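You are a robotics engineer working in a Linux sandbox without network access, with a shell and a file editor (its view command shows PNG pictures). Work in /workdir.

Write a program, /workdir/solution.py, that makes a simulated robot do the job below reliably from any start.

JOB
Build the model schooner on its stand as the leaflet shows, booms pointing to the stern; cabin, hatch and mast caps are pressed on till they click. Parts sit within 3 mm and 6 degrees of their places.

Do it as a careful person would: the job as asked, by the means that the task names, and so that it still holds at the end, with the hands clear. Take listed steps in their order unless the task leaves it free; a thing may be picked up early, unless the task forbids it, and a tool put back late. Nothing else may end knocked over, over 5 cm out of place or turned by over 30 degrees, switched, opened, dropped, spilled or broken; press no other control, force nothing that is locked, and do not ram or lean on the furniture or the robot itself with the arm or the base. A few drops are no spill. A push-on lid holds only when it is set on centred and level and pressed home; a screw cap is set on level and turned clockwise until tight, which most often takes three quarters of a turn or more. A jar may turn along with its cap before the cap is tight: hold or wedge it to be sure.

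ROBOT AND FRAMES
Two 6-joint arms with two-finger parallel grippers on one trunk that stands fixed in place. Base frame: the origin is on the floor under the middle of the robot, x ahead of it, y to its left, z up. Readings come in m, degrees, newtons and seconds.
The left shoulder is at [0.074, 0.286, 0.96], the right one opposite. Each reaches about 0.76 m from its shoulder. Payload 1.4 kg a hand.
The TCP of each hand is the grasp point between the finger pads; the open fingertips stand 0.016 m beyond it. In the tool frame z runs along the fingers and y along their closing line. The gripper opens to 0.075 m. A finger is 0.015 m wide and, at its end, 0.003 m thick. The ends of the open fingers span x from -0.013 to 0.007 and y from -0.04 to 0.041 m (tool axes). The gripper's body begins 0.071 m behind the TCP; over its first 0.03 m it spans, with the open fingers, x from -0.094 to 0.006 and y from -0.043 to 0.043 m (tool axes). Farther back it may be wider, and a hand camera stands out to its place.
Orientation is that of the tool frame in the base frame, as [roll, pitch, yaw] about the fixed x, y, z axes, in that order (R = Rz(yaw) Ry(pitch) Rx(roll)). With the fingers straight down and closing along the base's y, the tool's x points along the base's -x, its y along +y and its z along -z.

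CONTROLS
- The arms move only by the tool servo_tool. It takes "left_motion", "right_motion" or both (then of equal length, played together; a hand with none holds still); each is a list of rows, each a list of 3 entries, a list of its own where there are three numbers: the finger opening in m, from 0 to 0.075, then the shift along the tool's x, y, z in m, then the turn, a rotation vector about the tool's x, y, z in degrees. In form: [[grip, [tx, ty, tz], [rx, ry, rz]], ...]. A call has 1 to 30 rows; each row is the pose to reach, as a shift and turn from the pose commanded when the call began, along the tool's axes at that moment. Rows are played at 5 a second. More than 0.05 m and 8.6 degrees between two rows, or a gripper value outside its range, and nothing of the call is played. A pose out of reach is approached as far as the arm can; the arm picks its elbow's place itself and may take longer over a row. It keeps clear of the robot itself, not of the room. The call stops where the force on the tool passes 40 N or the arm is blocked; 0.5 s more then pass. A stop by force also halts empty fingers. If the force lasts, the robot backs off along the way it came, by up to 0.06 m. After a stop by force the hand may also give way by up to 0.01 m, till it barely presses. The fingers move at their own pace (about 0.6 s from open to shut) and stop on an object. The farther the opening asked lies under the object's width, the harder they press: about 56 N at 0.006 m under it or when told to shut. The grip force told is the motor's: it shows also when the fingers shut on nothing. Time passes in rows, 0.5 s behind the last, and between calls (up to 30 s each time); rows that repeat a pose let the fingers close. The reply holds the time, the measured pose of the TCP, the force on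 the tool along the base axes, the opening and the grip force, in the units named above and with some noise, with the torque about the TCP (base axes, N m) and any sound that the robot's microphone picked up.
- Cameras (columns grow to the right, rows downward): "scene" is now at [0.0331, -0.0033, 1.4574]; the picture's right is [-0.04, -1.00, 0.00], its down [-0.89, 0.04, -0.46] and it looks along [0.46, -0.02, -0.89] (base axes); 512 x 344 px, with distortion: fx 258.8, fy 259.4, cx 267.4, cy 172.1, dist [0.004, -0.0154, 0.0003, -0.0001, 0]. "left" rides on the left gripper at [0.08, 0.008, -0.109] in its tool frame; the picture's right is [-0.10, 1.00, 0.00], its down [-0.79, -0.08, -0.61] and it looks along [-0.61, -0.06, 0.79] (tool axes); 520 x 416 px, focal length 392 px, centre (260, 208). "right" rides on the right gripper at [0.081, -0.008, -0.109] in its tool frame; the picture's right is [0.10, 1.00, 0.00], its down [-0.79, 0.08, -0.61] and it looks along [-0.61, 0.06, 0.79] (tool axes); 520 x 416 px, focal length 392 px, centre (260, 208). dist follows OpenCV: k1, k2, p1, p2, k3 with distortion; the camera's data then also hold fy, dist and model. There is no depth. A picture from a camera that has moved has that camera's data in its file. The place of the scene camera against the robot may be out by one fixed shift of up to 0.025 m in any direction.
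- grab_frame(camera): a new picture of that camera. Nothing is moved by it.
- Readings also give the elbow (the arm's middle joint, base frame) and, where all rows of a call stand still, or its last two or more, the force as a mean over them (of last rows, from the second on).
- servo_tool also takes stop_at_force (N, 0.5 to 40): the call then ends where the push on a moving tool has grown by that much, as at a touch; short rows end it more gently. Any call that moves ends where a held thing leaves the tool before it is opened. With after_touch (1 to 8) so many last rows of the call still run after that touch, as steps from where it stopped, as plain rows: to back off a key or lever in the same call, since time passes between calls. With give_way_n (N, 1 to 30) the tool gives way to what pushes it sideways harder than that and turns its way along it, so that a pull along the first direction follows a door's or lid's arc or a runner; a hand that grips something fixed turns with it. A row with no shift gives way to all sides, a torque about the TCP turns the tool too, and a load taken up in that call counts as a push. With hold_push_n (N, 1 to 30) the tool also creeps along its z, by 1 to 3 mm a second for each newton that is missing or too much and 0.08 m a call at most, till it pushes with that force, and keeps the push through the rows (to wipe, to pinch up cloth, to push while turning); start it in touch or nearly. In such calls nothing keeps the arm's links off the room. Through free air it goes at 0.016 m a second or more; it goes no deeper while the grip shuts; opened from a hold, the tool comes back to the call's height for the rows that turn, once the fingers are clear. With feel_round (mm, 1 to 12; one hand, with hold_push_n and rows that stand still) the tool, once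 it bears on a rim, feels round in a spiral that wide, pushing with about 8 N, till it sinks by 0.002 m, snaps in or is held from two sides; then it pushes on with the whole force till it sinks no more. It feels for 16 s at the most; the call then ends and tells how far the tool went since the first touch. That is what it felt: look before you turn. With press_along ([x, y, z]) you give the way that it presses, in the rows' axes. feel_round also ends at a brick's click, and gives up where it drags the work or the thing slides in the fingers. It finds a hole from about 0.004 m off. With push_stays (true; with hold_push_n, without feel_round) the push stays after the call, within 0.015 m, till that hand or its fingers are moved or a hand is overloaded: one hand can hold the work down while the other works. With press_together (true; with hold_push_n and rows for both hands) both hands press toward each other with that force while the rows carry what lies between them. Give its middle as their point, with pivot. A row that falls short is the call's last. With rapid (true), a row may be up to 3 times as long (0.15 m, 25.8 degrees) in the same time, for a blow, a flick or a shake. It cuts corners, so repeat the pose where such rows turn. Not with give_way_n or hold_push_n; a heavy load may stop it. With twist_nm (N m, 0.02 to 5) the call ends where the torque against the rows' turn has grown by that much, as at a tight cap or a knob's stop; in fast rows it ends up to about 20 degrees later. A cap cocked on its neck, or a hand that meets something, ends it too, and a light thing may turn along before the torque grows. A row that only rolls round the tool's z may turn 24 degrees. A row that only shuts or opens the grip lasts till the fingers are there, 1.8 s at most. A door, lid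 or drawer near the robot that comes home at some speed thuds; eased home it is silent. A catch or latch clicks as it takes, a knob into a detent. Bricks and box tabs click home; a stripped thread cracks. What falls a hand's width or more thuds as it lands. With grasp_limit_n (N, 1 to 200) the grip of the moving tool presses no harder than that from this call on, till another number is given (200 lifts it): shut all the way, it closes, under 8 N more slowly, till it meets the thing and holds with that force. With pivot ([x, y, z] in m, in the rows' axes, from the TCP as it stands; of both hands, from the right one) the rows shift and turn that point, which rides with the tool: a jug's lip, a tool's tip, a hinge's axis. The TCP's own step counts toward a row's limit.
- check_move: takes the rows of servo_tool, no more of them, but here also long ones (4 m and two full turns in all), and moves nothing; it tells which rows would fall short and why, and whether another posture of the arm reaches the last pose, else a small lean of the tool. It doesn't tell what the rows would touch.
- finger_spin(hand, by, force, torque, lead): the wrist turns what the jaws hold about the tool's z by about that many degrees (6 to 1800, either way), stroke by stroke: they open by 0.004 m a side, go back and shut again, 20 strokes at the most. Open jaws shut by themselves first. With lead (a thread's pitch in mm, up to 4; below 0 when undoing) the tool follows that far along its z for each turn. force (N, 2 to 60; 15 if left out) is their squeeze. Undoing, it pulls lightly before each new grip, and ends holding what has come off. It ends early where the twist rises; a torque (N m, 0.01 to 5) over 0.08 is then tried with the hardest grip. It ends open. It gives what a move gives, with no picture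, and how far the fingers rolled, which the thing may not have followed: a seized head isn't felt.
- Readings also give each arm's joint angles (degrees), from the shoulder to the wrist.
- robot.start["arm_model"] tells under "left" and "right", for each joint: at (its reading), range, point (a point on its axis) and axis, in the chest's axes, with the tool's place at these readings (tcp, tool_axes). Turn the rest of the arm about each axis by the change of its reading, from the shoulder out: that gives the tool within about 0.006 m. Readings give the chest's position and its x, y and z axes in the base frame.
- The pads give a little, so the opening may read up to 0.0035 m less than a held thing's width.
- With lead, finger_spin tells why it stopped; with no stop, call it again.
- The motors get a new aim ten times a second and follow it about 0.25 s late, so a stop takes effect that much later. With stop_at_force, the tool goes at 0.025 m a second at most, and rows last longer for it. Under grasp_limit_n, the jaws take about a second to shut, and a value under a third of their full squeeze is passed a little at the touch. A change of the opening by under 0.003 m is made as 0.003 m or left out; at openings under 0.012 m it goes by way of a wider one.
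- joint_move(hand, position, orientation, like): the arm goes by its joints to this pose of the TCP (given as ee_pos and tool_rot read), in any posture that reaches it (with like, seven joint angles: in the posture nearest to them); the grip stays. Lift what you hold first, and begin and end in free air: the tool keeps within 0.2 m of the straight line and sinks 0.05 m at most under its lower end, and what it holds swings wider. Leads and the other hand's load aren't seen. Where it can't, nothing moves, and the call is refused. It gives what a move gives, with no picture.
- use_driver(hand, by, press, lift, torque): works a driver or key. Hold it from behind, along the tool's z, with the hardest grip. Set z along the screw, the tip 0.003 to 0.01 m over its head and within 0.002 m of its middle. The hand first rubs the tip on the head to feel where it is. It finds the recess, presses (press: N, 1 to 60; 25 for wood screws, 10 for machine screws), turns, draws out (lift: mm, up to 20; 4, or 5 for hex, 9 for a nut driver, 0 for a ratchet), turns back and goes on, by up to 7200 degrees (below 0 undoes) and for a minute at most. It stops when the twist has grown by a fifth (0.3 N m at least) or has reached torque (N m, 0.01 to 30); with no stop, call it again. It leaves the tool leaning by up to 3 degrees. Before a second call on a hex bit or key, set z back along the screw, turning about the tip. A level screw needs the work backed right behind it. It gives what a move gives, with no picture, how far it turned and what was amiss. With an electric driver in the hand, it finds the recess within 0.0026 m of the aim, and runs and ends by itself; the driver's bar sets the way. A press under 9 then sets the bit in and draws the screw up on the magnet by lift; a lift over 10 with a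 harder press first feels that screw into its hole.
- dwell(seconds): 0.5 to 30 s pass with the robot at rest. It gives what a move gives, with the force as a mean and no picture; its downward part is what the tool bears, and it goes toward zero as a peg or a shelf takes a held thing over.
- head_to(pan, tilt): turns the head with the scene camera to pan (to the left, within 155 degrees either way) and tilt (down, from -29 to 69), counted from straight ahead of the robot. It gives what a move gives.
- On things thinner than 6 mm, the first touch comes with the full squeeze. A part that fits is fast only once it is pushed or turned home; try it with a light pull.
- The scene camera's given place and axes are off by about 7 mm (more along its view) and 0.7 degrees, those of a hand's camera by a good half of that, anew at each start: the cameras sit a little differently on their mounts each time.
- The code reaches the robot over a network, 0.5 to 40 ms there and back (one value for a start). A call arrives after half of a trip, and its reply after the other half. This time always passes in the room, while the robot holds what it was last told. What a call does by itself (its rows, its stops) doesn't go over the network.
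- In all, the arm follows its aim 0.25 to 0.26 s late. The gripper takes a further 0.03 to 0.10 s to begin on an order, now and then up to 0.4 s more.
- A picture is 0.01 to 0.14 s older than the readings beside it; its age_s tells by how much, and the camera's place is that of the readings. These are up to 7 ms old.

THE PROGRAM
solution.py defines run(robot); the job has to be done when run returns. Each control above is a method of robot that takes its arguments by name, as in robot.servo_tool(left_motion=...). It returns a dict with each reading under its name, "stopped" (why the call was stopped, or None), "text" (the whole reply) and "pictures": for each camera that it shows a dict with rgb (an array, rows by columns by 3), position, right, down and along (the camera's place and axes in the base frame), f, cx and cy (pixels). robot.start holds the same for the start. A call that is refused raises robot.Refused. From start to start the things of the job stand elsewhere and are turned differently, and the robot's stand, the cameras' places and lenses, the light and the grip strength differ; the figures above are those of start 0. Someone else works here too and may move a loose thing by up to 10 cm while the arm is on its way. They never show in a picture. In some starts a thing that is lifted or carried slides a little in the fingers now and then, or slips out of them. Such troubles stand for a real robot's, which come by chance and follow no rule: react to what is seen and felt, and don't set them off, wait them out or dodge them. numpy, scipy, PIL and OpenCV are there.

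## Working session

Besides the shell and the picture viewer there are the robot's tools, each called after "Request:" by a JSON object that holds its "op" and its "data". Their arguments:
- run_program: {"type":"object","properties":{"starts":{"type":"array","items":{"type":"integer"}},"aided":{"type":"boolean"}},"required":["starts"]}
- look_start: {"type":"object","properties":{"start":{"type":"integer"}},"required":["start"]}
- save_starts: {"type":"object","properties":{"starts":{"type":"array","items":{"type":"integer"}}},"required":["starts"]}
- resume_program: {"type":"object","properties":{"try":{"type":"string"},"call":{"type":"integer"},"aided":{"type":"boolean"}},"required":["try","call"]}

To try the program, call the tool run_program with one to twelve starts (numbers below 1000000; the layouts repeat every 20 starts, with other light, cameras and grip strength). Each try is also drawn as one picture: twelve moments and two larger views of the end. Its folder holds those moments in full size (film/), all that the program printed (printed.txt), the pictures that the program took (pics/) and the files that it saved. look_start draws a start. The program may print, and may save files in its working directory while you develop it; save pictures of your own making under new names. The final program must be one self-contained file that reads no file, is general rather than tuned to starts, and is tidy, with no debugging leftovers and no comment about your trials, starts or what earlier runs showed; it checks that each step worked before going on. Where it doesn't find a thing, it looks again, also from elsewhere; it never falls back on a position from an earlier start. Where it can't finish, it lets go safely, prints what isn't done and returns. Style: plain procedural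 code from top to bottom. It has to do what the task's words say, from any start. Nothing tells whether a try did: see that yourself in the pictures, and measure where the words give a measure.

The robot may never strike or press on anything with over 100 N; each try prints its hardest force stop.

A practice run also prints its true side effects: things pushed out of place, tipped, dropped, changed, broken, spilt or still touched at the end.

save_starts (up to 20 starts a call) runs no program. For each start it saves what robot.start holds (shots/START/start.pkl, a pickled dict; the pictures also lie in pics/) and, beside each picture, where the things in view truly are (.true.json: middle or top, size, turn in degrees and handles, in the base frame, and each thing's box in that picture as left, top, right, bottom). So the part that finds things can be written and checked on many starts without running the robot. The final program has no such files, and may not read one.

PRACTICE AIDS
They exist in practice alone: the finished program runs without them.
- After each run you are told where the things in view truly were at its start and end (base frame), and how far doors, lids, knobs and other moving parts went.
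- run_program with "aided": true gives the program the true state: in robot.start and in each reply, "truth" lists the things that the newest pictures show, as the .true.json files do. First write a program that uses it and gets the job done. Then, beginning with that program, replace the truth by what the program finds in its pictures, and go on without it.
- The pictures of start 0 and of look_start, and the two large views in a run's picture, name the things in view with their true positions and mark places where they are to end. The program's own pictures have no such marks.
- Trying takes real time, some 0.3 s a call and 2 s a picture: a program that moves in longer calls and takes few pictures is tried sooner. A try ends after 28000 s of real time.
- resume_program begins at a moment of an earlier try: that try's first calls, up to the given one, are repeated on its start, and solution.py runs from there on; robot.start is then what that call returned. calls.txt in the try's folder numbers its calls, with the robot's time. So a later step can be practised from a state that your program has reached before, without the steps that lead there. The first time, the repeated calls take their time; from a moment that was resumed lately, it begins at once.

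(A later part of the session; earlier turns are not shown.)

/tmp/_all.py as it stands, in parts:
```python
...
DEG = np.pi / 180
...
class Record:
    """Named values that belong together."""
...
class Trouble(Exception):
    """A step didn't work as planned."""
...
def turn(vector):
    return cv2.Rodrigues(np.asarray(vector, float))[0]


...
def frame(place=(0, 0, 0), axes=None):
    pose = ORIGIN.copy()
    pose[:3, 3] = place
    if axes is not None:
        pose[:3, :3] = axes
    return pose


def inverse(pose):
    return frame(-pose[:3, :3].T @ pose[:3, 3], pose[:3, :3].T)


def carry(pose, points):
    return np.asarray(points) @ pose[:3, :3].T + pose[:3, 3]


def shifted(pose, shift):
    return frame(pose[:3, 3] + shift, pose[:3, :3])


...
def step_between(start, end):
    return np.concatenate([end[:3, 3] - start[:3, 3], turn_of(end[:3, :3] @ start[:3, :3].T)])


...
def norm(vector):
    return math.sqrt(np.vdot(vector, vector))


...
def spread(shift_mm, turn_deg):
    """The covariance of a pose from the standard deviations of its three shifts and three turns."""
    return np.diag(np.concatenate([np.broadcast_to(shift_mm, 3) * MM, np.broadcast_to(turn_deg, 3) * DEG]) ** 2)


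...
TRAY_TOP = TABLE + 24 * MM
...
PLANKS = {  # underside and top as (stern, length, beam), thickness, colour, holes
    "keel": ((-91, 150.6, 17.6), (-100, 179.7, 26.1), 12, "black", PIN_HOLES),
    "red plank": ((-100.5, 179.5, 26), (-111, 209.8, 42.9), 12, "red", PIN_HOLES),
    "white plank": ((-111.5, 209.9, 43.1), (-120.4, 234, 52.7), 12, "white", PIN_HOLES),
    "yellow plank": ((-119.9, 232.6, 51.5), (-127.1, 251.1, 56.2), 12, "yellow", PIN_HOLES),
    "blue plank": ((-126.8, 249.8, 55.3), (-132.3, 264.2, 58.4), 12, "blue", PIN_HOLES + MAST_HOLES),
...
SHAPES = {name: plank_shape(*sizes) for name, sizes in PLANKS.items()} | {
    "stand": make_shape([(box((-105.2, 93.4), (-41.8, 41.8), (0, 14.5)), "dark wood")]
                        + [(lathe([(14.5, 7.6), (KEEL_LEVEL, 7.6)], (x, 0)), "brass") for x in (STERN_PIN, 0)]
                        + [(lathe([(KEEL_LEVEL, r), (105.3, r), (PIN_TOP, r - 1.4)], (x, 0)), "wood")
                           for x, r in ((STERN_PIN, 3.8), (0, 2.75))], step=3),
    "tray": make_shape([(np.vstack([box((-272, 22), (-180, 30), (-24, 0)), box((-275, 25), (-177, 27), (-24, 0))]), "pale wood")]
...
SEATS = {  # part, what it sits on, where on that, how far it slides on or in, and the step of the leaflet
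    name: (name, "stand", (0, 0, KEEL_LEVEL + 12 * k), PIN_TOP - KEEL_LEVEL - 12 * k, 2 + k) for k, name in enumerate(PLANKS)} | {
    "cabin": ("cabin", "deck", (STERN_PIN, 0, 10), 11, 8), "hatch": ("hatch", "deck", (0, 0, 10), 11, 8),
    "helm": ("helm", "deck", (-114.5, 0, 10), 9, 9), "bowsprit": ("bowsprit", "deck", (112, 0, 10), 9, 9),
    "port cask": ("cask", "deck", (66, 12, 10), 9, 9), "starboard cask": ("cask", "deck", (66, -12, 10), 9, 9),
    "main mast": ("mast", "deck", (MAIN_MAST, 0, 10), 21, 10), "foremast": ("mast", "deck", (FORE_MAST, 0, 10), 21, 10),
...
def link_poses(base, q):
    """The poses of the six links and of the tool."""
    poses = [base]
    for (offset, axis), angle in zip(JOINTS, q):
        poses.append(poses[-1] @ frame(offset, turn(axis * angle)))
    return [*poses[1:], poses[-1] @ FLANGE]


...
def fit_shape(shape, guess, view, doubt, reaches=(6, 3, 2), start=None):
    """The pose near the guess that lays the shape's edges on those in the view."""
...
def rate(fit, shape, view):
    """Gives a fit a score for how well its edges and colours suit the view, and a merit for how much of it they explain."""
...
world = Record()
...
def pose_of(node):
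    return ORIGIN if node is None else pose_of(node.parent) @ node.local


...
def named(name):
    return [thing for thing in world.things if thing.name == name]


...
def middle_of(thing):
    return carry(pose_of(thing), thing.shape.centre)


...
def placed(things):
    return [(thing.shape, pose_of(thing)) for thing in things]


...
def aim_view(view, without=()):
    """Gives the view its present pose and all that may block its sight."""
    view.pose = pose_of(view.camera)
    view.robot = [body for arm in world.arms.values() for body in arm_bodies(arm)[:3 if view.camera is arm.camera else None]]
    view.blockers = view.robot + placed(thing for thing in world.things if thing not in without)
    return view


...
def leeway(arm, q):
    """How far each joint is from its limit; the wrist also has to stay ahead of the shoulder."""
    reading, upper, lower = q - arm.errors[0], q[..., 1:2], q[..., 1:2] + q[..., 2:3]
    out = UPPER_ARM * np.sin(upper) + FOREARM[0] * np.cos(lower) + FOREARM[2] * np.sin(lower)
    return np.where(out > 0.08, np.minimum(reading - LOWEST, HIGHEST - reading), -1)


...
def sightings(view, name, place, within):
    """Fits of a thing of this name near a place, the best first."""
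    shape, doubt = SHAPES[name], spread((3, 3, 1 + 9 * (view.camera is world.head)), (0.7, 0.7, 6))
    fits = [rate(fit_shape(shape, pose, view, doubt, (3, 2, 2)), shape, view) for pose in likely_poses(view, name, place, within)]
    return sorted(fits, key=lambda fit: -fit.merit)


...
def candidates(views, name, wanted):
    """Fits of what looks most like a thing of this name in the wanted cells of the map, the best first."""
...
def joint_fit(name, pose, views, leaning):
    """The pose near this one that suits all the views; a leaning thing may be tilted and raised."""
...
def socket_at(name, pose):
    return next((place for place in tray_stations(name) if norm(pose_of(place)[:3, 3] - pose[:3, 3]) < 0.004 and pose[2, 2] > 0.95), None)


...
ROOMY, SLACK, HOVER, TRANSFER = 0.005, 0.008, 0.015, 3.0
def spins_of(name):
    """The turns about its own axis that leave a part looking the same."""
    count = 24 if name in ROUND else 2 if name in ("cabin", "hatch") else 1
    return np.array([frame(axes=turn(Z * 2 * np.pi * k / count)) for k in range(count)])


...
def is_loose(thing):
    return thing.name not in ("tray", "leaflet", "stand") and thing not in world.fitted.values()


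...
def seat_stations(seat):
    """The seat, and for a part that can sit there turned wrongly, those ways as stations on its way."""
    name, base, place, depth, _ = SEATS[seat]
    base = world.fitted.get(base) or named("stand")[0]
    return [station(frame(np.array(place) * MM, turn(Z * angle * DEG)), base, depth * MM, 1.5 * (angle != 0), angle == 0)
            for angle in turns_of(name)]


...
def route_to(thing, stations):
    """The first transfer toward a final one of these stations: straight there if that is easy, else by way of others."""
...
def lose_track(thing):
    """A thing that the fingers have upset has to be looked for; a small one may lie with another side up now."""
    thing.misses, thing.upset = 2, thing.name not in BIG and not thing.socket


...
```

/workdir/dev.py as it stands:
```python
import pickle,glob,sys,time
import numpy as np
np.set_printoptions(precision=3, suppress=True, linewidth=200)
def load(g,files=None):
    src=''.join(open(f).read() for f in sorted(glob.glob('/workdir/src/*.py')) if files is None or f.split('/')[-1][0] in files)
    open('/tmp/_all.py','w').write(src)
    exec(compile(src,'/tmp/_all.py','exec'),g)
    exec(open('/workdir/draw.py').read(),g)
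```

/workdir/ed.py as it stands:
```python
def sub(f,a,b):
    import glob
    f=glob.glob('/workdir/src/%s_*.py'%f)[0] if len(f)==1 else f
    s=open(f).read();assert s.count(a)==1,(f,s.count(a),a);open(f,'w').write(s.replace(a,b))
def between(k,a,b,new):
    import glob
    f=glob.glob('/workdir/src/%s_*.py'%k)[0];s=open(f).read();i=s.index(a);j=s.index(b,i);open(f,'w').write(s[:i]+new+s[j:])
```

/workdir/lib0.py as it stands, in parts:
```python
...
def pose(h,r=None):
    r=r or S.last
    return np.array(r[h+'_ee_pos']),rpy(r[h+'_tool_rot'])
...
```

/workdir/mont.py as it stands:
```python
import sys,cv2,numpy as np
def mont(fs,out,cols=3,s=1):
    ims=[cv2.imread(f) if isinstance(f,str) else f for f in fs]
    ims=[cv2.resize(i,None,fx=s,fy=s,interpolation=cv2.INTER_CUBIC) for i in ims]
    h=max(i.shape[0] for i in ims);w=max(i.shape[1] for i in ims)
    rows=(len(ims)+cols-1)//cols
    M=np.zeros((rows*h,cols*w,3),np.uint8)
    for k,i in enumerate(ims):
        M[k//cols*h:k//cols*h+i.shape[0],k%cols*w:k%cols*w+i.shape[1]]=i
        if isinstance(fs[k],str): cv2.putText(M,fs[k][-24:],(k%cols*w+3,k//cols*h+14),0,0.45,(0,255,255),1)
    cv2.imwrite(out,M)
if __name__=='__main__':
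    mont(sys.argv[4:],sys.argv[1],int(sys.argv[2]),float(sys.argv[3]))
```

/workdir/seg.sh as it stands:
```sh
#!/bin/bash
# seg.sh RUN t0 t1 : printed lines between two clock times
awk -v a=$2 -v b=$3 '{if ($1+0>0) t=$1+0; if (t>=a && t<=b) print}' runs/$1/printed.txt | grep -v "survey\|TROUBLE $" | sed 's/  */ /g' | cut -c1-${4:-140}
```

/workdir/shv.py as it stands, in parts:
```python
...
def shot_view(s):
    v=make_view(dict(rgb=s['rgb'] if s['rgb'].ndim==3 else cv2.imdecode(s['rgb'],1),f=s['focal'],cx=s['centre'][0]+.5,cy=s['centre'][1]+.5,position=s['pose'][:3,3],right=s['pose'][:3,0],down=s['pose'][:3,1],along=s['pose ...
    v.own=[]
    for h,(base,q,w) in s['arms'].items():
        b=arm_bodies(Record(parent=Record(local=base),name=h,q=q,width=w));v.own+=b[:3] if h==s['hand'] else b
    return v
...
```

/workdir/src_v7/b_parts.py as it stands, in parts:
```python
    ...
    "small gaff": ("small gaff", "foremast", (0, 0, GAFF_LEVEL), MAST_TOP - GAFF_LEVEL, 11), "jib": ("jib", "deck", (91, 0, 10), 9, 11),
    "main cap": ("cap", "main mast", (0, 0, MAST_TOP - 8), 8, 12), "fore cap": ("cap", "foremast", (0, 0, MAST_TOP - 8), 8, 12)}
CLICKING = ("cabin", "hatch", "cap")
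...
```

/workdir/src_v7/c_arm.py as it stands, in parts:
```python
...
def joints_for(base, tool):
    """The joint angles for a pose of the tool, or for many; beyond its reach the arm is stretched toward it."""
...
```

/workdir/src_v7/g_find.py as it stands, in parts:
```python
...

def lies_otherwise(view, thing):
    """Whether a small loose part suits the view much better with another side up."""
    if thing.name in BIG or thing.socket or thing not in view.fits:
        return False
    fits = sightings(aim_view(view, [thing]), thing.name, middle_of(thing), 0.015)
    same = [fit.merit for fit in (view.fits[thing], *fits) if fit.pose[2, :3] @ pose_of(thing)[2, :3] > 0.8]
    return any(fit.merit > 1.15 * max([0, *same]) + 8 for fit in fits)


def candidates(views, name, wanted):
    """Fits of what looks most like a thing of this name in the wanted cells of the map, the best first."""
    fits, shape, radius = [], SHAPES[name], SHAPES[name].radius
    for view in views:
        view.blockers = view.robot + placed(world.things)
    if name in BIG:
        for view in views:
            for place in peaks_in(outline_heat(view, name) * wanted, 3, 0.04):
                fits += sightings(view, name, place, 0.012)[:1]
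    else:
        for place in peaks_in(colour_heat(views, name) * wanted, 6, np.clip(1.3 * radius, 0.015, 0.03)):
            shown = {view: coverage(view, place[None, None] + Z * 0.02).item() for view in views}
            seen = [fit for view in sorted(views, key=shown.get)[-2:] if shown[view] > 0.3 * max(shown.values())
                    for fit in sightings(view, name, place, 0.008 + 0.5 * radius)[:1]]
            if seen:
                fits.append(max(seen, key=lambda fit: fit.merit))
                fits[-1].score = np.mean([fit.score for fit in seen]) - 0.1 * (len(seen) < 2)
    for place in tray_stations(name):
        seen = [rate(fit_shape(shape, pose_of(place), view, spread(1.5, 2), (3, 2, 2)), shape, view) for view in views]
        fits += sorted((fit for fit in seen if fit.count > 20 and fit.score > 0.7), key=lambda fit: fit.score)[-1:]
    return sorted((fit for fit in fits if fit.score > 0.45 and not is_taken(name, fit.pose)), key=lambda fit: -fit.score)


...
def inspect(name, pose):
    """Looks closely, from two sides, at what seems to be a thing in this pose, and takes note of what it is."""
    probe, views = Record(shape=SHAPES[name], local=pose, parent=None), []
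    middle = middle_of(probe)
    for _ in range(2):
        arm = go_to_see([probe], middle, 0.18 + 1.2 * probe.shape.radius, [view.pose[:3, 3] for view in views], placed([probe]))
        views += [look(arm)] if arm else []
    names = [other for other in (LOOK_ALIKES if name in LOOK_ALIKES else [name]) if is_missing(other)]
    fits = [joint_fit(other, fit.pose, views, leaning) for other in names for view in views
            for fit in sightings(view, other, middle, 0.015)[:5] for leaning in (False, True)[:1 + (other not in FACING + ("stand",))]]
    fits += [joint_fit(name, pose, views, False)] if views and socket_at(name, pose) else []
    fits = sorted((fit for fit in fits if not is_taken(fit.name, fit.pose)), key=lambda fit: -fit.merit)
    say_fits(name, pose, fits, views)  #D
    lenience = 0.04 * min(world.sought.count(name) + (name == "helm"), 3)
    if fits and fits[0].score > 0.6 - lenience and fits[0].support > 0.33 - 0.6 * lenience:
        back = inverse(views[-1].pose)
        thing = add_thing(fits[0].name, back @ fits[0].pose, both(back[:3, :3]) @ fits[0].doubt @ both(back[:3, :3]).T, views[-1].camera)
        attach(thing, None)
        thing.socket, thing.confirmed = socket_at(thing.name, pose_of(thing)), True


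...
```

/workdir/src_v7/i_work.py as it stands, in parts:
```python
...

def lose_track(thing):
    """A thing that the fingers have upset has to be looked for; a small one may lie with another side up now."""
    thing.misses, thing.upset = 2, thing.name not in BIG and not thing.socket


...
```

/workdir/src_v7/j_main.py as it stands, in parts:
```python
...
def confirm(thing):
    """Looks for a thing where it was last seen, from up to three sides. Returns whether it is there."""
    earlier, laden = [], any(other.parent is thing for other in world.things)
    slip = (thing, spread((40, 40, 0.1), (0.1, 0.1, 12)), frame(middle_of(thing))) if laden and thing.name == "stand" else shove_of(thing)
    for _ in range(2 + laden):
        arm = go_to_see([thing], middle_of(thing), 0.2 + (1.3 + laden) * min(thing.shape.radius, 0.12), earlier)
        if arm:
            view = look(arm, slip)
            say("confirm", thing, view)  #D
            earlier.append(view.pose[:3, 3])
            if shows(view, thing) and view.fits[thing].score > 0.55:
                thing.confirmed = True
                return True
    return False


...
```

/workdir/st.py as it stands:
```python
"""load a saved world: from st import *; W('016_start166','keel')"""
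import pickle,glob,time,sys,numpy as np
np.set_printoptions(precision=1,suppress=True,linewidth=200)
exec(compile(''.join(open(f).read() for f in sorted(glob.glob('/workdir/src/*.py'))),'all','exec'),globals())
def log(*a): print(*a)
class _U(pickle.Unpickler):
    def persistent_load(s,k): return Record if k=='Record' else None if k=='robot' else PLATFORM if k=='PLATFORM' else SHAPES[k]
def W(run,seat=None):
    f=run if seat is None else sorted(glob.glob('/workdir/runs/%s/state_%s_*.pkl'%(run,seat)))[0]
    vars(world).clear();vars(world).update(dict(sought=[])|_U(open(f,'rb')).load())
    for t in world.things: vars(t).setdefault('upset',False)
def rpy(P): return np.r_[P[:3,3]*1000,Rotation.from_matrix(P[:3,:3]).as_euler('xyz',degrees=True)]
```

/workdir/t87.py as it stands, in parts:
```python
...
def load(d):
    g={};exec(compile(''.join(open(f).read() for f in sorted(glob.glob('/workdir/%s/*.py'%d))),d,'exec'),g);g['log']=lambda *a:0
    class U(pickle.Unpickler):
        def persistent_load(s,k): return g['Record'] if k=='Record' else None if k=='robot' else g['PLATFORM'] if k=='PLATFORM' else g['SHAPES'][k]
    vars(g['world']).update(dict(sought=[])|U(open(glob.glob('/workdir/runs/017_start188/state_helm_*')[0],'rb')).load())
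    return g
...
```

View /workdir/v/a.png

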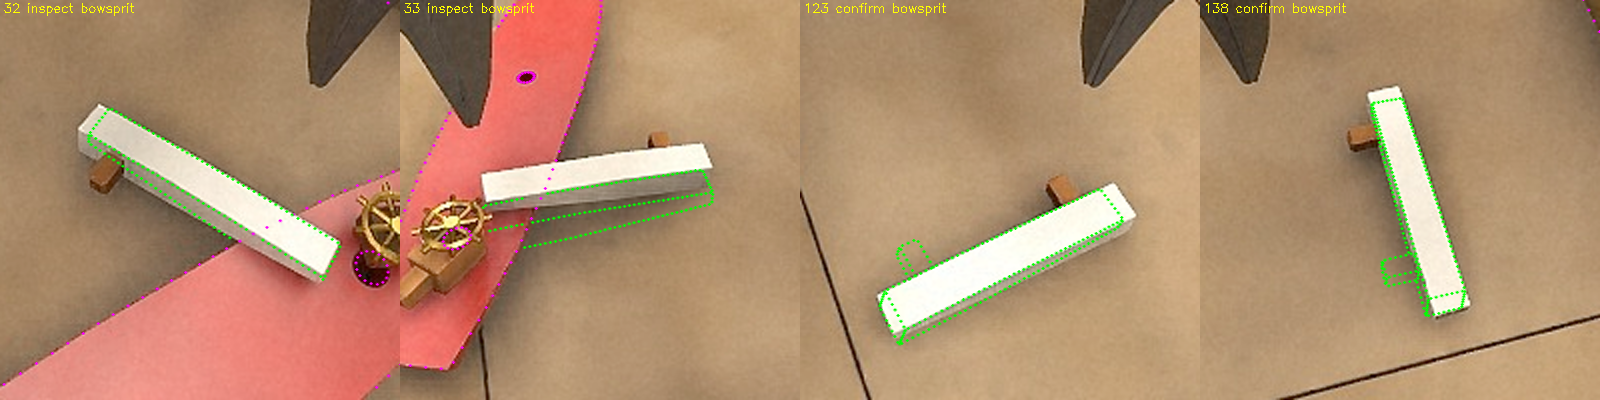

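```bash
cd /workdir && export OMP_NUM_THREADS=1 OPENBLAS_NUM_THREADS=1 && cat > t93.py <<'EOF'
"""for put down / hover / confirm shots: merit of believed pose vs. best other pose"""
from st import *
from shv import shot_view
for d in sorted(glob.glob('runs/%s*'%sys.argv[1])):
    try: S=pickle.load(open(d+'/shots.pkl','rb'))
    except Exception: continue
    for s in S:
        if s['what'] in sys.argv[2:] and s['thing'] not in ('stand','tray','leaflet'):
            v=shot_view(s);v.camera=1;world.head=None
            world.things=[Record(name=n,shape=SHAPES[n],local=p,parent=None) for n,p,m in s['things'] if not m]
            n,p=[(n,p) for n,p,m in s['things'] if m][0];sh=SHAPES[n];v.blockers=v.own+placed(world.things)
            low=carry(p,sh.corners)[:,2].min()
            if low>TRAY_TOP+.004 or (n not in PLANKS and socket_at(n,p)): continue
            D=spread((3,3,1),(.7,.7,6))
            f=rate(fit_shape(sh,p,v,D,(3,2,2)),sh,v);t0=time.time()
            if n in PLANKS:
                F=[rate(fit_shape(sh,p@frame(X*(2*sh.centre[0]-k*sh.radius),turn(Z*np.pi)),v,D,(8,4,2)),sh,v) for k in (0,.13,.26)]
            else: F=sightings(v,n,carry(p,sh.centre),0.015)
            ang=lambda g:min(norm(step_between(g.pose@sp,p)[3:]) for sp in spins_of(n))/DEG
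            own=max([f.merit]+[g.merit for g in F if ang(g)<35]);O=[g for g in F if ang(g)>=35];o=max(O,key=lambda g:g.merit) if O else None
            if o: print(d[-3:],s['n'],s['what'],n,'own %.0f (n%.0f) other %.0f ang %.0f'%(own,f.count,o.merit,ang(o)),'<<<' if o.merit>1.15*max(own,0)+8 else '<' if o.merit>own else '',[round(g.merit) for g in F] if n in PLANKS else '')
EOF
(python t93.py 019 hover confirm "put down" > v/t93a.txt &  python t93.py 018 hover confirm "put down" > v/t93b.txt; wait); wc -l v/t93?.txt; cat v/t93a.txt v/t93b.txt | grep "<" | grep -v "^221.*keel.*<<<" | head -90; grep -c "^221.*keel.*<<<" v/t93a.txt;  grep "^221.*keel" v/t93a.txt | head -8
```

```text
  584 v/t93a.txt
  484 v/t93b.txt
 1068 total
220 142 confirm deck own -75 (n260) other -72 ang 180 < [-73, -72, -75]
220 143 confirm deck own -67 (n269) other -62 ang 178 < [-62, -62, -66]
221 253 put down keel own 18 (n80) other 26 ang 180 < [13, 22, 26]
221 255 hover keel own 16 (n83) other 26 ang 180 < [11, 24, 26]
221 256 hover keel own 18 (n83) other 23 ang 180 < [11, 22, 23]
221 302 put down keel own 18 (n83) other 28 ang 179 < [19, 23, 28]
221 303 hover keel own 20 (n83) other 28 ang 179 < [12, 22, 28]
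221 304 hover keel own 19 (n84) other 26 ang 180 < [12, 22, 26]
221 350 put down keel own 19 (n90) other 22 ang 179 < [18, 20, 22]
221 351 hover keel own 17 (n87) other 25 ang 180 < [5, 22, 25]
221 407 hover keel own 20 (n82) other 27 ang 179 < [10, 19, 27]
221 454 hover keel own 18 (n83) other 26 ang 179 < [11, 24, 26]
221 455 hover keel own 20 (n84) other 26 ang 179 < [13, 22, 26]
221 501 put down keel own -7 (n90) other -5 ang 179 < [-14, -9, -5]
221 502 confirm keel own -26 (n125) other -24 ang 179 < [-24, -24, -28]
221 503 confirm keel own -27 (n132) other -22 ang 180 < [-29, -25, -22]
225 331 hover jib own -22 (n110) other -20 ang 178 < 
225 332 hover jib own -22 (n105) other -19 ang 178 < 
228 123 confirm bowsprit own 45 (n151) other 105 ang 170 <<< 
228 138 confirm bowsprit own 51 (n147) other 79 ang 170 <<< 
228 176 confirm deck own -48 (n259) other -41 ang 179 < [-41, -45, -43]
228 177 confirm deck own -39 (n220) other -27 ang 179 < [-27, -28, -31]
228 245 hover bowsprit own 48 (n120) other 66 ang 170 <<< 
228 246 hover bowsprit own 50 (n123) other 69 ang 170 <<< 
228 249 put down bowsprit own 49 (n123) other 62 ang 179 < 
228 250 hover bowsprit own 50 (n144) other 62 ang 174 < 
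228 251 hover bowsprit own 53 (n124) other 54 ang 175 < 
228 295 put down bowsprit own 59 (n124) other 68 ang 174 < 
229 241 put down helm own 7 (n60) other 8 ang 180 < 
230 176 hover bowsprit own -12 (n122) other -7 ang 90 < 
230 177 hover bowsprit own -8 (n120) other -5 ang 89 < 
230 178 confirm bowsprit own -18 (n144) other -17 ang 89 < 
230 179 confirm bowsprit own -28 (n140) other -14 ang 89 < 
233 56 confirm cask own -4 (n32) other 1 ang 93 < 
233 57 confirm cask own -5 (n33) other -1 ang 93 < 
233 112 confirm white plank own -47 (n151) other -42 ang 179 < [-51, -49, -42]
233 222 put down helm own -0 (n73) other 13 ang 142 <<< 
202 206 confirm helm own -18 (n74) other 3 ang 151 < 
202 207 confirm helm own -8 (n53) other 10 ang 52 <<< 
202 224 put down helm own -13 (n75) other 18 ang 71 <<< 
204 106 confirm white plank own -28 (n176) other -26 ang 179 < [-28, -28, -26]
204 107 confirm white plank own -39 (n155) other -39 ang 180 < [-40, -40, -39]
204 204 confirm large gaff own -31 (n229) other 34 ang 101 <<< 
204 205 confirm large gaff own -12 (n187) other 48 ang 99 <<< 
204 220 hover helm own 10 (n65) other 10 ang 179 < 
204 221 hover helm own 11 (n65) other 13 ang 176 < 
211 216 put down cask own -8 (n53) other 20 ang 50 <<< 
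211 217 confirm cask own -10 (n54) other 20 ang 50 <<< 
211 218 confirm cask own -11 (n50) other 19 ang 49 <<< 
215 23 confirm keel own -12 (n126) other -1 ang 178 < [-2, -1, -3]
215 215 put down bowsprit own -4 (n73) other 44 ang 90 <<< 
215 216 confirm bowsprit own 47 (n137) other 81 ang 89 <<< 
215 217 hover bowsprit own 25 (n103) other 91 ang 90 <<< 
215 218 hover bowsprit own 25 (n103) other 83 ang 90 <<< 
216 104 hover white plank own -13 (n95) other -7 ang 180 < [-7, -9, -7]
216 105 hover white plank own -12 (n97) other -7 ang 177 < [-7, -7, -8]
216 106 confirm white plank own -14 (n163) other -12 ang 177 < [-12, -15, -19]
216 188 put down hatch own -0 (n114) other 39 ang 96 <<< 
216 189 confirm hatch own -10 (n94) other 50 ang 95 <<< 
216 190 confirm hatch own -12 (n89) other 35 ang 95 <<< 
216 201 put down hatch own -13 (n115) other 19 ang 118 <<< 
216 202 confirm hatch own -25 (n104) other 3 ang 123 < 
216 203 confirm hatch own -22 (n92) other 12 ang 85 <<< 
216 266 put down bowsprit own 11 (n97) other 38 ang 90 <<< 
17
221 58 hover keel own 14 (n80) other 26 ang 180 <<< [18, 21, 26]
221 59 hover keel own 13 (n80) other 24 ang 180 <<< [17, 18, 24]
221 109 put down keel own 14 (n81) other 29 ang 180 <<< [17, 23, 29]
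221 110 hover keel own 12 (n81) other 30 ang 180 <<< [20, 22, 30]
221 111 hover keel own 13 (n80) other 29 ang 180 <<< [23, 26, 29]
221 160 put down keel own 5 (n83) other 21 ang 180 <<< [3, 17, 21]
221 161 confirm keel own 28 (n135) other 66 ang 180 <<< [21, 35, 66]
221 162 hover keel own 12 (n81) other 30 ang 180 <<< [22, 23, 30]
```

```bash
cd /workdir && cat > e_tmp.py <<'EOF'
from ed import *
between('g','def lies_otherwise(','def candidates(','''def end_for_end(name, pose):
    """Poses in which a plank covers about the same ground the other way round."""
    shape = SHAPES[name]
    return [pose @ frame(X * (2 * shape.centre[0] - share * shape.radius), turn(Z * np.pi)) for share in (0.1, 0.18, 0.26, 0.34) if name in PLANKS]


def lies_otherwise(view, thing):
    """Whether a loose part suits the view clearly better the other way round or with another side up."""
    if not is_loose(thing) or thing.socket or thing not in view.fits:
        return False
    shape, pose, view = thing.shape, pose_of(thing), aim_view(view, [thing])
    fits = [rate(fit_shape(shape, other, view, spread((4, 4, 1), (0.7, 0.7, 6)), (8, 4, 2)), shape, view) for other in end_for_end(thing.name, pose)]
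    fits = [view.fits[thing], *(fits or sightings(view, thing.name, middle_of(thing), 0.015))]
    same = [fit.merit for fit in fits if min(norm(step_between(fit.pose @ spin, pose)[3:]) for spin in spins_of(thing.name)) < 35 * DEG]
    return any(fit.merit > 1.1 * max([0, *same]) + 5 for fit in fits)


''')
sub('g','''    fits += [joint_fit(name, pose, views, False)] if views and socket_at(name, pose) else []
''','''    fits += [joint_fit(name, other, views, False) for other in ([pose] if socket_at(name, pose) else end_for_end(name, pose)) if views]
''')
sub('i','''        lose_track(thing)
        raise Trouble("the %s lies with another side up" % thing.name)''','''        thing.upset = True
        raise Trouble("the %s doesn't lie as it seemed to" % thing.name)''')
sub('j','''            earlier.append(view.pose[:3, 3])
            if shows''','''            earlier.append(view.pose[:3, 3])
            if lies_otherwise(view, thing):
                break
            if shows''')
EOF
python e_tmp.py; ./seg.sh 019_start228 2238 2690 130 | grep -v "run in\|grip miss\|hover\|width" | head -150
```

```text
2238 #395 check large 0.63/0.92/76 s3 mast 0.65/0.91/26 s2 n3 err [-3 -7 1]
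2238 #396 check large 0.54/0.75/126 s3 mast 0.81/0.85/11 s6 n10 err [-3 -7 1]
2238 seat large gaff [-0.2 -0. 0.1 0.4 -0. -0.1] true [-2.9 -7.5 1.5] yaw -1 tilt 3
2238 FITTED large gaff
2251 slipped small gaff None 0.75 0.84 [-0.1 0.1 0.6 -0.3 -0. -0.1]
2261 #399 lifted small 0.60/0.79/70 s20 n15 err [-8 -5 1]
2268 #400 over small 0.61/0.78/71 s2 n1 err [ 2 -4 1]
2272 put [ 2. 0. 0.1 0.2 -0.3 -0.3]
2276 #401 put down small 0.56/0.84/129 s1 n1 err [ 2 -4 1]
2287 #404 lifted small 0.67/0.84/73 s12 n1 err [ 2 -4 1]
2289 #405 over small 0.66/0.83/73 s1 n1 err [ 1 -3 0]
2293 put [ 1.2 -1.3 -0.2 -0.2 -0.2 -0.3]
2297 #406 put down small 0.57/0.83/130 s1 n1 err [ 2 -4 1]
2308 #409 lifted small 0.56/0.73/72 s12 n1 err [ 2 -3 1]
2312 #410 over small 0.66/0.85/72 s3 mast 0.76/1.03/22 s3 n4 err [-4 -6 1]
2319 #411 left small 0.51/0.76/121 s8 mast 0.83/1.14/56 s9 n4 err [-4 -8 2]
2319 seen [-0. -1.2 7.4]
2326 #412 left small 0.47/0.78/124 s3 mast 0.81/1.13/45 s1 n4 err [-5 -7 2]
2326 seen [ 0. -0.5 7.6]
Trouble: out of the right arm's reach
2335 #413 over small 0.63/0.82/72 s7 tray 0.68/1.02/53 s0 n18 err [-7 -5 2]
2344 #414 left small 0.53/0.78/113 s0 tray 0.72/1.06/163 s3 n5 err [-6 -6 2]
2344 seen [-0.6 0.5 8.2]
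2346 #415 left small 0.55/0.81/108 s0 tray 0.73/1.04/143 s3 n5 err [-6 -6 2]
2346 seen [-0.8 0.5 8.2]
2349 #416 left small 0.54/0.81/108 s1 tray 0.73/1.05/142 s2 n5 err [-6 -6 1]
2349 #417 right small 0.62/0.81/72 s2 tray 0.70/1.03/68 s1 n17 err [-6 -6 1]
2349 seen [-0.4 -0.5 6.6]
2353 peck 0 0 [-0.3 -0.2 -8.9]
2353 #418 left small 0.51/0.77/110 s0 tray 0.74/1.08/128 s1 n5 err [-7 -5 1]
2353 #419 right small 0.63/0.82/72 s2 tray 0.74/1.08/91 s1 n16 err [-7 -5 1]
2353 seen [-0.8 0.1 -8.8]
2357 down 0 [ 0.7 -0.5 -0.1]
2382 #422 lifted small 0.61/0.77/74 s10 n17 err [-7 -4 2]
2391 #423 over small 0.66/0.80/74 s1 n8 bad stand white err [ 1 -3 1]
2397 put [ 1.9 1.7 -0.2 0.5 -0.3 -0.1]
2402 #424 put down small 0.69/0.96/85 s3 n7 bad stand err [ 1 -4 1]
2416 #427 lifted small 0.64/0.80/73 s12 n10 bad white err [ 1 -4 0]
2419 #428 over small 0.67/0.82/74 s1 n8 bad white err [ 2 -4 0]
2424 put [ 0.9 -0.2 -0.1 0.1 -0. -0.2]
2428 #429 put down small 0.63/0.90/128 s0 n10 bad white err [ 2 -3 1]
Trouble: the small gaff hasn't got to its place
2446 #432 lifted small 0.69/0.84/74 s7 n10 err [ 1 -3 1]
2450 #433 over small 0.62/0.79/74 s3 n1 err [ 0 -3 1]
2454 put [ 0.8 0.7 0. 0.2 -0.3 -0.1]
2458 #434 put down small 0.62/0.91/131 s1 n1 err [ 0 -2 1]
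2474 #437 lifted small 0.62/0.78/70 s11 n1 err [ 1 -2 1]
2476 #438 over small 0.63/0.79/70 s1 n1 err [ 1 -3 1]
2480 put [ 1.3 -0.4 -0. -0.2 -0.1 -0.3]
2484 #439 put down small 0.62/0.90/129 s1 n1 err [ 0 -2 1]
2495 #442 lifted small 0.62/0.80/75 s7 n1 err [ 1 -3 0]
Trouble: the small gaff hasn't got to its place
2503 #443 over small 0.63/0.82/74 s1 tray 0.75/1.11/102 s2 n15 err [-8 -4 1]
2513 #444 left small 0.53/0.76/110 s3 tray 0.53/0.86/83 s1 n3 err [-8 -6 2]
2513 seen [-0.6 -0.7 9.5]
2516 #445 left small 0.48/0.76/105 s4 tray 0.64/0.96/106 s3 n5 err [-8 -5 2]
2516 seen [ 0. -0.8 9.5]
2521 #446 left small 0.51/0.78/113 s2 tray 0.61/0.94/107 s1 n5 err [-8 -5 1]
2521 #447 right small 0.62/0.83/74 s5 tray 0.67/1.02/102 s1 n10 err [-8 -5 1]
2521 seen [-0.6 -0.1 5.7]
2524 peck 0 0 [ 0.2 0.3 -8.3]
2524 #448 left small 0.55/0.81/107 s3 tray 0.63/0.96/102 s0 n5 err [-8 -6 1]
2524 #449 right small 0.58/0.78/74 s2 tray 0.65/1.00/104 s0 n11 err [-8 -6 1]
2524 seen [-0.2 0.8 -8. ]
2528 down 0 [ 0.1 -0.4 -0.2]
2551 #452 lifted small 0.56/0.76/74 s9 n15 err [-8 -4 1]
2555 #453 over small 0.59/0.75/74 s0 n20 bad helm err [-7 -3 1]
2560 put [ 0.6 -0.8 -0.1 -0.2 -0.3 -0.2]
2564 #454 put down small 0.53/0.78/130 s2 n20 err [-7 -4 1]
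2578 #457 lifted small 0.54/0.70/74 s8 n20 bad mast err [-7 -4 1]
2581 #458 over small 0.62/0.77/75 s0 n20 err [-7 -3 1]
2586 put [ 1.6 -0.4 -0.3 -0.1 -0.6 0. ]
2590 #459 put down small 0.50/0.75/128 s1 n20 err [-7 -4 1]
Trouble: the small gaff hasn't got to its place
2607 #462 lifted small 0.49/0.66/74 s18 n20 bad helm err [-7 -4 1]
2617 #463 over small 0.64/0.80/74 s1 n1 err [ 2 -3 1]
2621 put [ 0.6 0.8 -0.3 0.3 -0.1 -0.1]
2626 #464 put down small 0.64/0.90/128 s1 n1 err [ 3 -3 1]
2642 #467 lifted small 0.69/0.82/76 s2 n1 err [ 3 -2 0]
2647 #468 over small 0.63/0.81/75 s1 mast 0.46/0.74/15 s1 n4 err [-4 -6 1]
2653 #469 left small 0.53/0.74/107 s10 mast 0.85/1.11/45 s2 n4 err [-4 -6 2]
2653 seen [0.1 0.3 6.5]
2656 slipped large gaff None 0.54 0.72 [ 0. -0. 0. -0.1 0.1 -1.5]
2656 #470 left small 0.51/0.81/105 s7 mast 0.80/1.13/69 s2 n6 err [-4 -5 3]
2656 seen [1. 0.3 6.3]
2659 #471 left small 0.51/0.80/106 s4 mast 0.80/1.13/69 s1 n6 err [-5 -6 2]
2659 #472 right small 0.57/0.76/75 s13 mast 0.55/0.86/23 s2 n4 err [-5 -6 2]
2659 seen [-0.4 -0.4 5.7]
2664 slipped mast None 0.83 0.98 [ 0.2 -0.1 0. 0.8 1.8 -0. ]
2664 #473 left small 0.52/0.83/107 s1 mast 0.77/1.10/69 s1 n6 err [-4 -6 2]
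2664 #474 right small 0.57/0.75/75 s3 mast 0.70/0.98/21 s1 n4 err [-4 -6 2]
2664 seen [-4.3 2.1 6.9]
2667 #475 left small 0.54/0.84/108 s3 mast 0.80/1.12/69 s3 n6 err [-4 -6 2]
2667 #476 right small 0.56/0.72/75 s2 mast 0.66/0.94/23 s1 n4 err [-4 -6 2]
2667 seen [ 2.6 -1.2 6.6]
2670 peck 0 0 [-0.6 0.5 -4.3]
2672 peck 0 2.5 [ 1.7 -3.9 -21.8]
2672 slipped mast None 0.5 1.06 [ 0.1 -0.2 -0. 2. 1.2 -0. ]
2672 slipped large gaff None 0.65 0.74 [ 0. -0. 0. -0.4 -0.3 -0.6]
2672 #477 left small 0.55/0.83/101 s1 mast 0.75/1.06/45 s3 n6 err [-3 -6 2]
2672 #478 right small 0.59/0.76/75 s2 mast 0.43/0.67/45 s1 n4 err [-3 -6 2]
2672 seen [ -1.1 0.3 -21.6]
2676 down 0 [ 1.4 -0.8 46.8]
2678 down 0 [ 0.2 -2.1 18.9]
2681 down 0 [-0. -0.4 -0.8]
2686 #479 check small 0.52/0.78/40 s1 mast 0.64/0.91/22 s1 n6 err [-3 -5 1]
2686 #480 check small 0.55/0.81/136 s6 mast 0.57/0.89/44 s3 n8 err [-3 -6 1]
2686 seat small gaff [ 0.1 0. 0.2 0.3 -0.1 0.1] true [-3.1 -6.4 1.1] yaw -1 tilt 3
2686 FITTED small gaff
```

```bash
cd /workdir && export OMP_NUM_THREADS=1 OPENBLAS_NUM_THREADS=1; ./seg.sh 019_start228 2238 2690 130 | grep  "legs\|Trouble"; grep -h " site" runs/019*/printed.txt runs/018*/printed.txt; for s in 225 229; do grep -B7 -A3 "out of the" runs/019_start$s/printed.txt | sed 's/  */ /g' | cut -c1-120; done
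```

```text
2238 small gaff right legs 1 value 4.1 width 13.7 tilt 60 to [540.3 45.2 865.4]
2261 small gaff right legs 2 value 7.8 width 13.7 tilt 59 to [386.1 258.2 740. ]
2276 small gaff right legs 1 value 4.3 width 13.7 tilt 61 to [540.2 45.5 865.3]
2287 small gaff right legs 2 value 7.8 width 13.7 tilt 61 to [386.1 258.2 740. ]
2297 small gaff right legs 1 value 4.3 width 13.7 tilt 61 to [540.2 45.3 865.3]
Trouble: out of the right arm's reach
2326 small gaff right legs 2 value 8.8 width 13.7 tilt 64 to [ 442.7 -193.3 763.9]
2361 small gaff right legs 1 value 4.2 width 13.7 tilt 61 to [540.3 45.7 865.4]
2382 small gaff right legs 2 value 7.8 width 13.7 tilt 61 to [342.1 248.1 740. ]
2402 small gaff right legs 1 value 4.4 width 13.7 tilt 61 to [540.1 45.7 865.4]
2416 small gaff right legs 2 value 7.9 width 13.7 tilt 61 to [342.1 248.1 740. ]
Trouble: the small gaff hasn't got to its place
2428 small gaff right legs 1 value 4.4 width 13.7 tilt 61 to [540. 45.7 865.4]
2446 small gaff right legs 2 value 7.9 width 13.7 tilt 61 to [307.9 167.5 740. ]
2458 small gaff right legs 1 value 4.4 width 13.7 tilt 61 to [540. 45.6 865.4]
2474 small gaff right legs 2 value 7.9 width 13.7 tilt 60 to [307.9 167.5 740. ]
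2484 small gaff right legs 1 value 4.4 width 13.7 tilt 61 to [540.1 45.5 865.4]
Trouble: the small gaff hasn't got to its place
2495 small gaff right legs 2 value 8.8 width 13.7 tilt 61 to [ 445. -283.6 763.9]
2532 small gaff right legs 1 value 4.1 width 13.7 tilt 61 to [540.1 45.5 865.4]
2551 small gaff right legs 2 value 7.7 width 13.7 tilt 60 to [ 387.7 -264.8 764. ]
2564 small gaff right legs 1 value 4.2 width 13.7 tilt 61 to [540.1 45.4 865.3]
2578 small gaff right legs 2 value 7.7 width 13.7 tilt 60 to [ 387.7 -264.8 764. ]
Trouble: the small gaff hasn't got to its place
2590 small gaff right legs 1 value 4.2 width 13.7 tilt 61 to [540. 45.2 865.3]
2607 small gaff right legs 2 value 7.8 width 13.7 tilt 60 to [325.4 352.1 740. ]
2626 small gaff right legs 1 value 4.5 width 13.7 tilt 61 to [539.9 45.1 865.3]
2686 jib right legs 1 value 8.0 width 10.8 tilt 47 to [554.3 -3.8 837.2]
 303 site [423. -39.] -93 2.9
 332 site [487.3 -63.7] -83 4.2
 314 site [465.7 124.6] -83 6.2
 347 site [482.6   2.2] -88 3.2
 395 site [512.6 -13.2] -101 6.2
 438 site [529.3  84.8] -73 8.2
 414 site [440.9   5.6] -93 5.7
 280 site [464.1  31.5] -66 3.8
 290 site [445.5  26.2] -87 7.2
 397 site [418.4   3. ] -92 5.5
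 342 site [483.   15.4] -78 4.8
 409 site [480.8  38.7] -95 4.4
 357 site [467.2 -26.5] -78 4.2
 310 site [417.4  78. ] -118 3.3
 303 site [464.7 207.3] -95 10.2
 273 site [474.4  77.9] -105 5.0
 386 site [474.4  77.9] -105 3.8
 278 site [416.4  31.9] -91 1.7
 350 site [416.4  31.9] -91 1.7
 306 site [503.8  68.5] -105 5.2
 340 site [471.5  64.5] -86 3.3
 241 site [423.1  31.6] -91 5.7
 252 site [439.9   1.7] -96 1.7
1726 peck 0 0 [-2.5 4.7 -0.2]
1728 peck 0 2.5 [-0.4 6.1 -1.1]
1728 slipped mast None 0.28 1.06 [-0.1 0.1 -0. -1.5 -1.3 0. ]
1728 slipped stand None 0.45 0.83 [-4.3 0.2 0. 0. -0. -0. ]
1728 #311 left small 0.54/0.83/94 s3 mast 0.74/1.06/60 s1 n4 err [6 1 1]
1728 #312 right small 0.60/0.89/106 s0 mast 0.85/1.09/19 s1 n7 bad mast err [6 1 1]
1728 seen [0.8 3.6 0. ]
Trouble: out of the right arm's reach
1730 TROUBLE 
1730 small gaff right legs 2 value 8.1 width 13.7 tilt 34 to [ 566.2 -233.2 740. ]
1740 slipped mast None 0.5 0.97 [ 0. -0.2 0.1 2.7 0.1 -0. ]
--
2080 #380 over cap 0.56/0.74/28 s1 mast BAD 0.12/0.17/28 s0 n7 bad mast
2086 slipped large gaff None 0.5 0.86 [ 0. -0. -0. 0.9 0.5 2.6]
2086 #381 left cap 0.75/0.87/27 s1 mast 0.89/1.12/26 s18 n8
2086 seen [ 7.6 -1.7 6. ]
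2091 slipped small gaff None 0.81 0.9 [-0. -0. -0. -0.1 0. 2.2]
2091 #382 left cap 0.62/0.75/51 s2 mast 0.85/0.95/24 s1 n6
2091 seen [ 7.2 -3.2 6.2]
Trouble: out of the right arm's reach
2091 TROUBLE 
2091 cap right legs 2 value 7.6 width 14.6 tilt 31 to [ 398.6 -195.4 740. ]
2109 #383 over cap 0.82/1.02/30 s0 n6
2283 #390 right cap 0.52/0.72/30 s1 mast 0.56/0.59/24 s6 n5
2283 seen [-1.1 -1.9 0.3]
2291 #391 left cap 0.35/0.45/51 s1 mast 0.80/1.07/24 s1 n6
2291 seen [-1.6 -0.9 6.5]
2296 slipped cap None 0.19 0.63 [ 8.2 -0.3 -0.6 0.5 -1.7 -0.2]
2296 #392 left cap 0.43/0.63/61 s5 mast 0.73/0.95/26 s5 n6
2296 seen [ 5.7 -1.3 2.4]
Trouble: out of the right arm's reach
2296 TROUBLE 
2296 cap right legs 2 value 6.8 width 14.6 tilt 28 to [ 279.9 -165.1 740. ]
2309 slipped cap None 0.37 0.92 [-7.9 0.3 0.1 -0.3 3.6 0.2]
```

```bash
cd /workdir && export OMP_NUM_THREADS=1 OPENBLAS_NUM_THREADS=1; sed -n 1,50p src/c_arm.py; cat > t94.py <<'EOF'
from st import *
for run in sorted(glob.glob('runs/01[89]_*')):
  for seat in ('large gaff','small gaff','main cap','fore cap','jib'):
    try: W(run[5:],seat.replace(' ','*'))
    except Exception as e: continue
    th=[t for t in named(SEATS[seat][0]) if is_loose(t)][0];st=seat_stations(seat)
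    p=route_to(th,st)
    if not p: print(run[-3:],seat,None);continue
    if not p.to.final: print(run[-3:],seat,'indirect',round(p.value,1));continue
    tool=pose_of(p.to)@p.grip
    L=[leeway(p.arm,joints_for(p.arm.parent.local,shifted(tool,Z*h)))/DEG for h in (0,p.to.depth+HOVER)]
    if np.min(L)<9: print(run[-3:],seat,p.arm.name,round(p.value,1),*[l.round() for l in L])
EOF
python t94.py
```

```text
# ---------------------------------------------------------------- the arms

HANDS = ("left", "right")
SIDE = {"left": 1, "right": -1}
OTHER = {"left": "right", "right": "left"}
SHOULDERS = {hand: frame((0.06, 0.3 * SIDE[hand], 0.96)) for hand in HANDS}
UPPER_ARM, FOREARM, WRIST = 0.264, (0.245, 0, 0.06), 0.074
JOINTS = [((0, 0, 0), Z), ((0.02, 0, 0), Y), ((0, 0, UPPER_ARM), Y), (FOREARM, Y), ((WRIST, 0, 0), Z), ((0, 0, 0), X)]
FLANGE = frame((0.1664, 0, -0.044), turn(Y * 90 * DEG))
LOWEST, HIGHEST = np.array([[-100, -70, -62, -84, -84, -114], [100, 110, 80, 84, 84, 114]]) * DEG
LEVERS = np.array([0.55, 0.55, 0.45, 0.27, 0.2, 0.12])
MASSES = [(1, 1.47, (0, 0, 0.132)), (2, 0.98, (0.122, 0, 0.03)), (3, 0.87, (0.066, 0, 0)), (5, 0.8, (0.075, 0, -0.012))]
STIFFNESS = np.array([80, 80, 80, 10, 10, 10])  # newton metres per radian
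FRICTION = np.array([[0.16, 0.17, 0.08, 0.12, 0.34, 0.18],  # how far a joint trails its aim, in degrees
                     [0, 0.048, 0.035, 0.1, 0.1, 0]]) * DEG  # and how much more for each newton metre that it bears
PARKED = np.array([0, -25, 5, 35, 0, 0]) * DEG
DOWN = turn(Y * np.pi)
OPEN = 0.075


def camera_mount(hand):
    along = unit((-0.61, -0.0598 * SIDE[hand], 0.79))
    right = unit(np.cross(np.cross(along, (-0.0975 * SIDE[hand], 0.9952, 0)), along))
    return frame((0.08, 0.008 * SIDE[hand], -0.109), np.array([right, np.cross(along, right), along]).T)


def link_poses(base, q):
    """The poses of the six links and of the tool."""
    poses = [base]
    for (offset, axis), angle in zip(JOINTS, q):
        poses.append(poses[-1] @ frame(offset, turn(axis * angle)))
    return [*poses[1:], poses[-1] @ FLANGE]


def joints_for(base, tool):
    """The joint angles for a pose of the tool, or for many; beyond its reach the arm is stretched toward it."""
    x, y, z, _ = np.moveaxis(inverse(base) @ tool @ inverse(FLANGE), (-2, -1), (0, 1))
    yaw = np.arctan2(y[3], x[3])
    ahead, aside = np.cos(yaw) * x + np.sin(yaw) * y, np.cos(yaw) * y - np.sin(yaw) * x
    pitch = np.arctan2(-z[0], ahead[0])
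    out, up = ahead[3] - JOINTS[1][0][0] - WRIST * np.cos(pitch), z[3] + WRIST * np.sin(pitch)
    length = math.hypot(*FOREARM)
    bend = np.arccos(np.clip((out ** 2 + up ** 2 - UPPER_ARM ** 2 - length ** 2) / (2 * UPPER_ARM * length), -1, 1))
    shoulder = np.arctan2(out, up) - np.arctan2(length * np.sin(bend), UPPER_ARM + length * np.cos(bend))
    elbow = bend - math.atan2(FOREARM[0], FOREARM[2])
    return np.stack([yaw, shoulder, elbow, wrap(pitch - shoulder - elbow),
                     np.arctan2(aside[0], np.hypot(aside[1], aside[2])), np.arctan2(-aside[2], aside[1])], -1)


def joint_effects(q):
204 large gaff None
207 large gaff None
211 large gaff left 6.9 [95. 88. 67. 32. 41. 44.] [95. 90. 39.  5. 41. 44.]
215 small gaff left 12.6 [ 90.  81.   7.  15.  38. 100.] [ 90.  50.  20.  59.  38. 100.]
215 jib indirect 17.6
220 small gaff indirect 6.8
225 jib right 4.1 [78. 70. 43. 20. 82.  8.] [78. 70. 39. 15. 82.  8.]
228 large gaff left 5.0 [89. 74. 47. 36. 42. 66.] [89. 70. 14.  7. 42. 66.]
229 large gaff None
230 large gaff indirect 37.8
230 small gaff None
```

```bash
cd /workdir && export OMP_NUM_THREADS=1 OPENBLAS_NUM_THREADS=1; cat upto.py t77.py; ls runs/019_start228/ | tr '\n' ' '
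```

```text
"""upto.py RUNDIR t1 t2 ..: replays and saves the world just before the first call after each sim time -> v/st_<start>_<t>.pkl"""
import sys,os
from again import Again
d=os.path.abspath('runs/'+sys.argv[1]);f=d+'/solution.py';T=[float(x) for x in sys.argv[2:]]
g={};exec(compile(open(f).read(),f,'exec'),g);g['SAVE']=False;os.chdir('/tmp')
old=g['log']
def log(*a):
    old(*a)
    if g['world'].robot.clock>=T[0]:
        g['save_state']('/workdir/v/st_%s_%d.pkl'%(sys.argv[1][-3:],T.pop(0)))
        if not T: sys.stdout.flush();os._exit(0)
g['log']=log
g['run'](Again(d))
from st import *
def why(t):
    g=grips_of(t.name);P=pose_of(t);d=t.socket.depth if t.socket else 0
    print(t.name,rpy(P),d,'tray',rpy(pose_of(named('tray')[0])),'leaflet',rpy(pose_of(named('leaflet')[0])),'site',rpy(world.site))
    for a in world.arms.values():
        T=P@g.poses;r=np.isfinite(strain(a,T));out=[int(r.sum())]
        c=rough_costs(a,T,g.widths,d,boxed([([PLATFORM],0)]),MM);out.append(int(np.isfinite(c).sum()))
        for k,b in [*world.fixtures.items(),*[(o.name,(o.shape,pose_of(o))) for o in world.things if o is not t]]:
            n=int(np.isfinite(rough_costs(a,T,g.widths,d,boxed([([b],0)]),MM)).sum())
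            if n<out[1]: out.append((k,n))
        print(a.name,out,int(np.isfinite(rough_costs(a,T,g.widths,d,obstacles_for(a,[t],PARKED),MM)).sum()))
if __name__=='__main__':
    W('v/dry/%s.pkl'%sys.argv[1]);why([t for t in named(sys.argv[2]) if t not in world.fitted.values()][0])
calls.txt film film.png log.pkl pics printed.txt shots.pkl solution.py state_blue_plank_406.pkl state_bowsprit_1568.pkl state_bowsprit_666.pkl state_cabin_534.pkl state_deck_465.pkl state_fore_cap_1482.pkl state_foremast_1034.pkl state_hatch_579.pkl state_helm_626.pkl state_jib_1393.pkl state_keel_165.pkl state_large_gaff_1063.pkl state_large_gaff_1538.pkl state_main_cap_1434.pkl state_main_mast_997.pkl state_port_cask_878.pkl state_red_plank_226.pkl state_small_gaff_1109.pkl state_starboard_cask_964.pkl state_white_plank_321.pkl state_yellow_plank_363.pkl world.pkl 
```

```bash
cd /workdir && export OMP_NUM_THREADS=1 OPENBLAS_NUM_THREADS=1; cat > t95.py <<'EOF'
from st import *
W('019_start228','small_gaff')
th=named('small gaff')[0];st=seat_stations('small gaff')
p=route_to(th,st);a=p.arm
tool=pose_of(p.to)@p.grip
print(p.value,rpy(tool),rpy(inverse(p.grip)))
for h in (0,.05,.1,.115): print(h,leeway(a,joints_for(a.parent.local,shifted(tool,Z*h)))/DEG)
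S={s['n']:s for s in pickle.load(open('runs/019_start228/shots.pkl','rb'))}
for n in (399,404,409,422,427):
    s=S[n];base,q,w=s['arms']['right'];T=link_poses(base,q)[6];P=[p_ for k,p_,m in s['things'] if m][0]
    loc=inverse(T)@P;tool=pose_of(p.to)@inverse(loc)
    print(n,rpy(loc),[ (leeway(a,joints_for(a.parent.local,shifted(tool,Z*h)))/DEG).round() for h in (0,.115)])
EOF
python t95.py
```

```text
4.1285715 [540.3  42.7 915.3 179.   63.1 -99.1] [ 43.4   0.   24.8 142.9  52.3 -43.7]
0 [76.6 64.2 45.6 69.  32.5 77.3]
0.05 [76.6 66.6 38.2 59.2 32.5 77.3]
0.1 [76.6 66.6 26.8 47.9 32.5 77.3]
0.115 [76.6 65.9 22.2 43.9 32.5 77.3]
399 [ 42.   -0.1  24.5 154.   57.  -31.1] [array([78., 57., 31., 52., 26., 66.]), array([ 78.,  47., -14.,  16.,  26.,  66.])]
404 [ 42.9   0.1  25.5 151.3  56.5 -33.9] [array([78., 59., 35., 57., 27., 68.]), array([78., 55.,  2., 27., 27., 68.])]
409 [ 44.    0.3  24.6 149.6  57.8 -35. ] [array([78., 60., 37., 60., 25., 69.]), array([78., 58.,  8., 32., 25., 69.])]
422 [ 42.9   0.2  24.7 150.2  56.1 -34.9] [array([78., 60., 37., 58., 27., 69.]), array([78., 57.,  6., 30., 27., 69.])]
427 [ 44.1   0.5  23.7 151.4  57.6 -33. ] [array([78., 59., 35., 57., 26., 68.]), array([78., 55.,  2., 27., 26., 68.])]
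```

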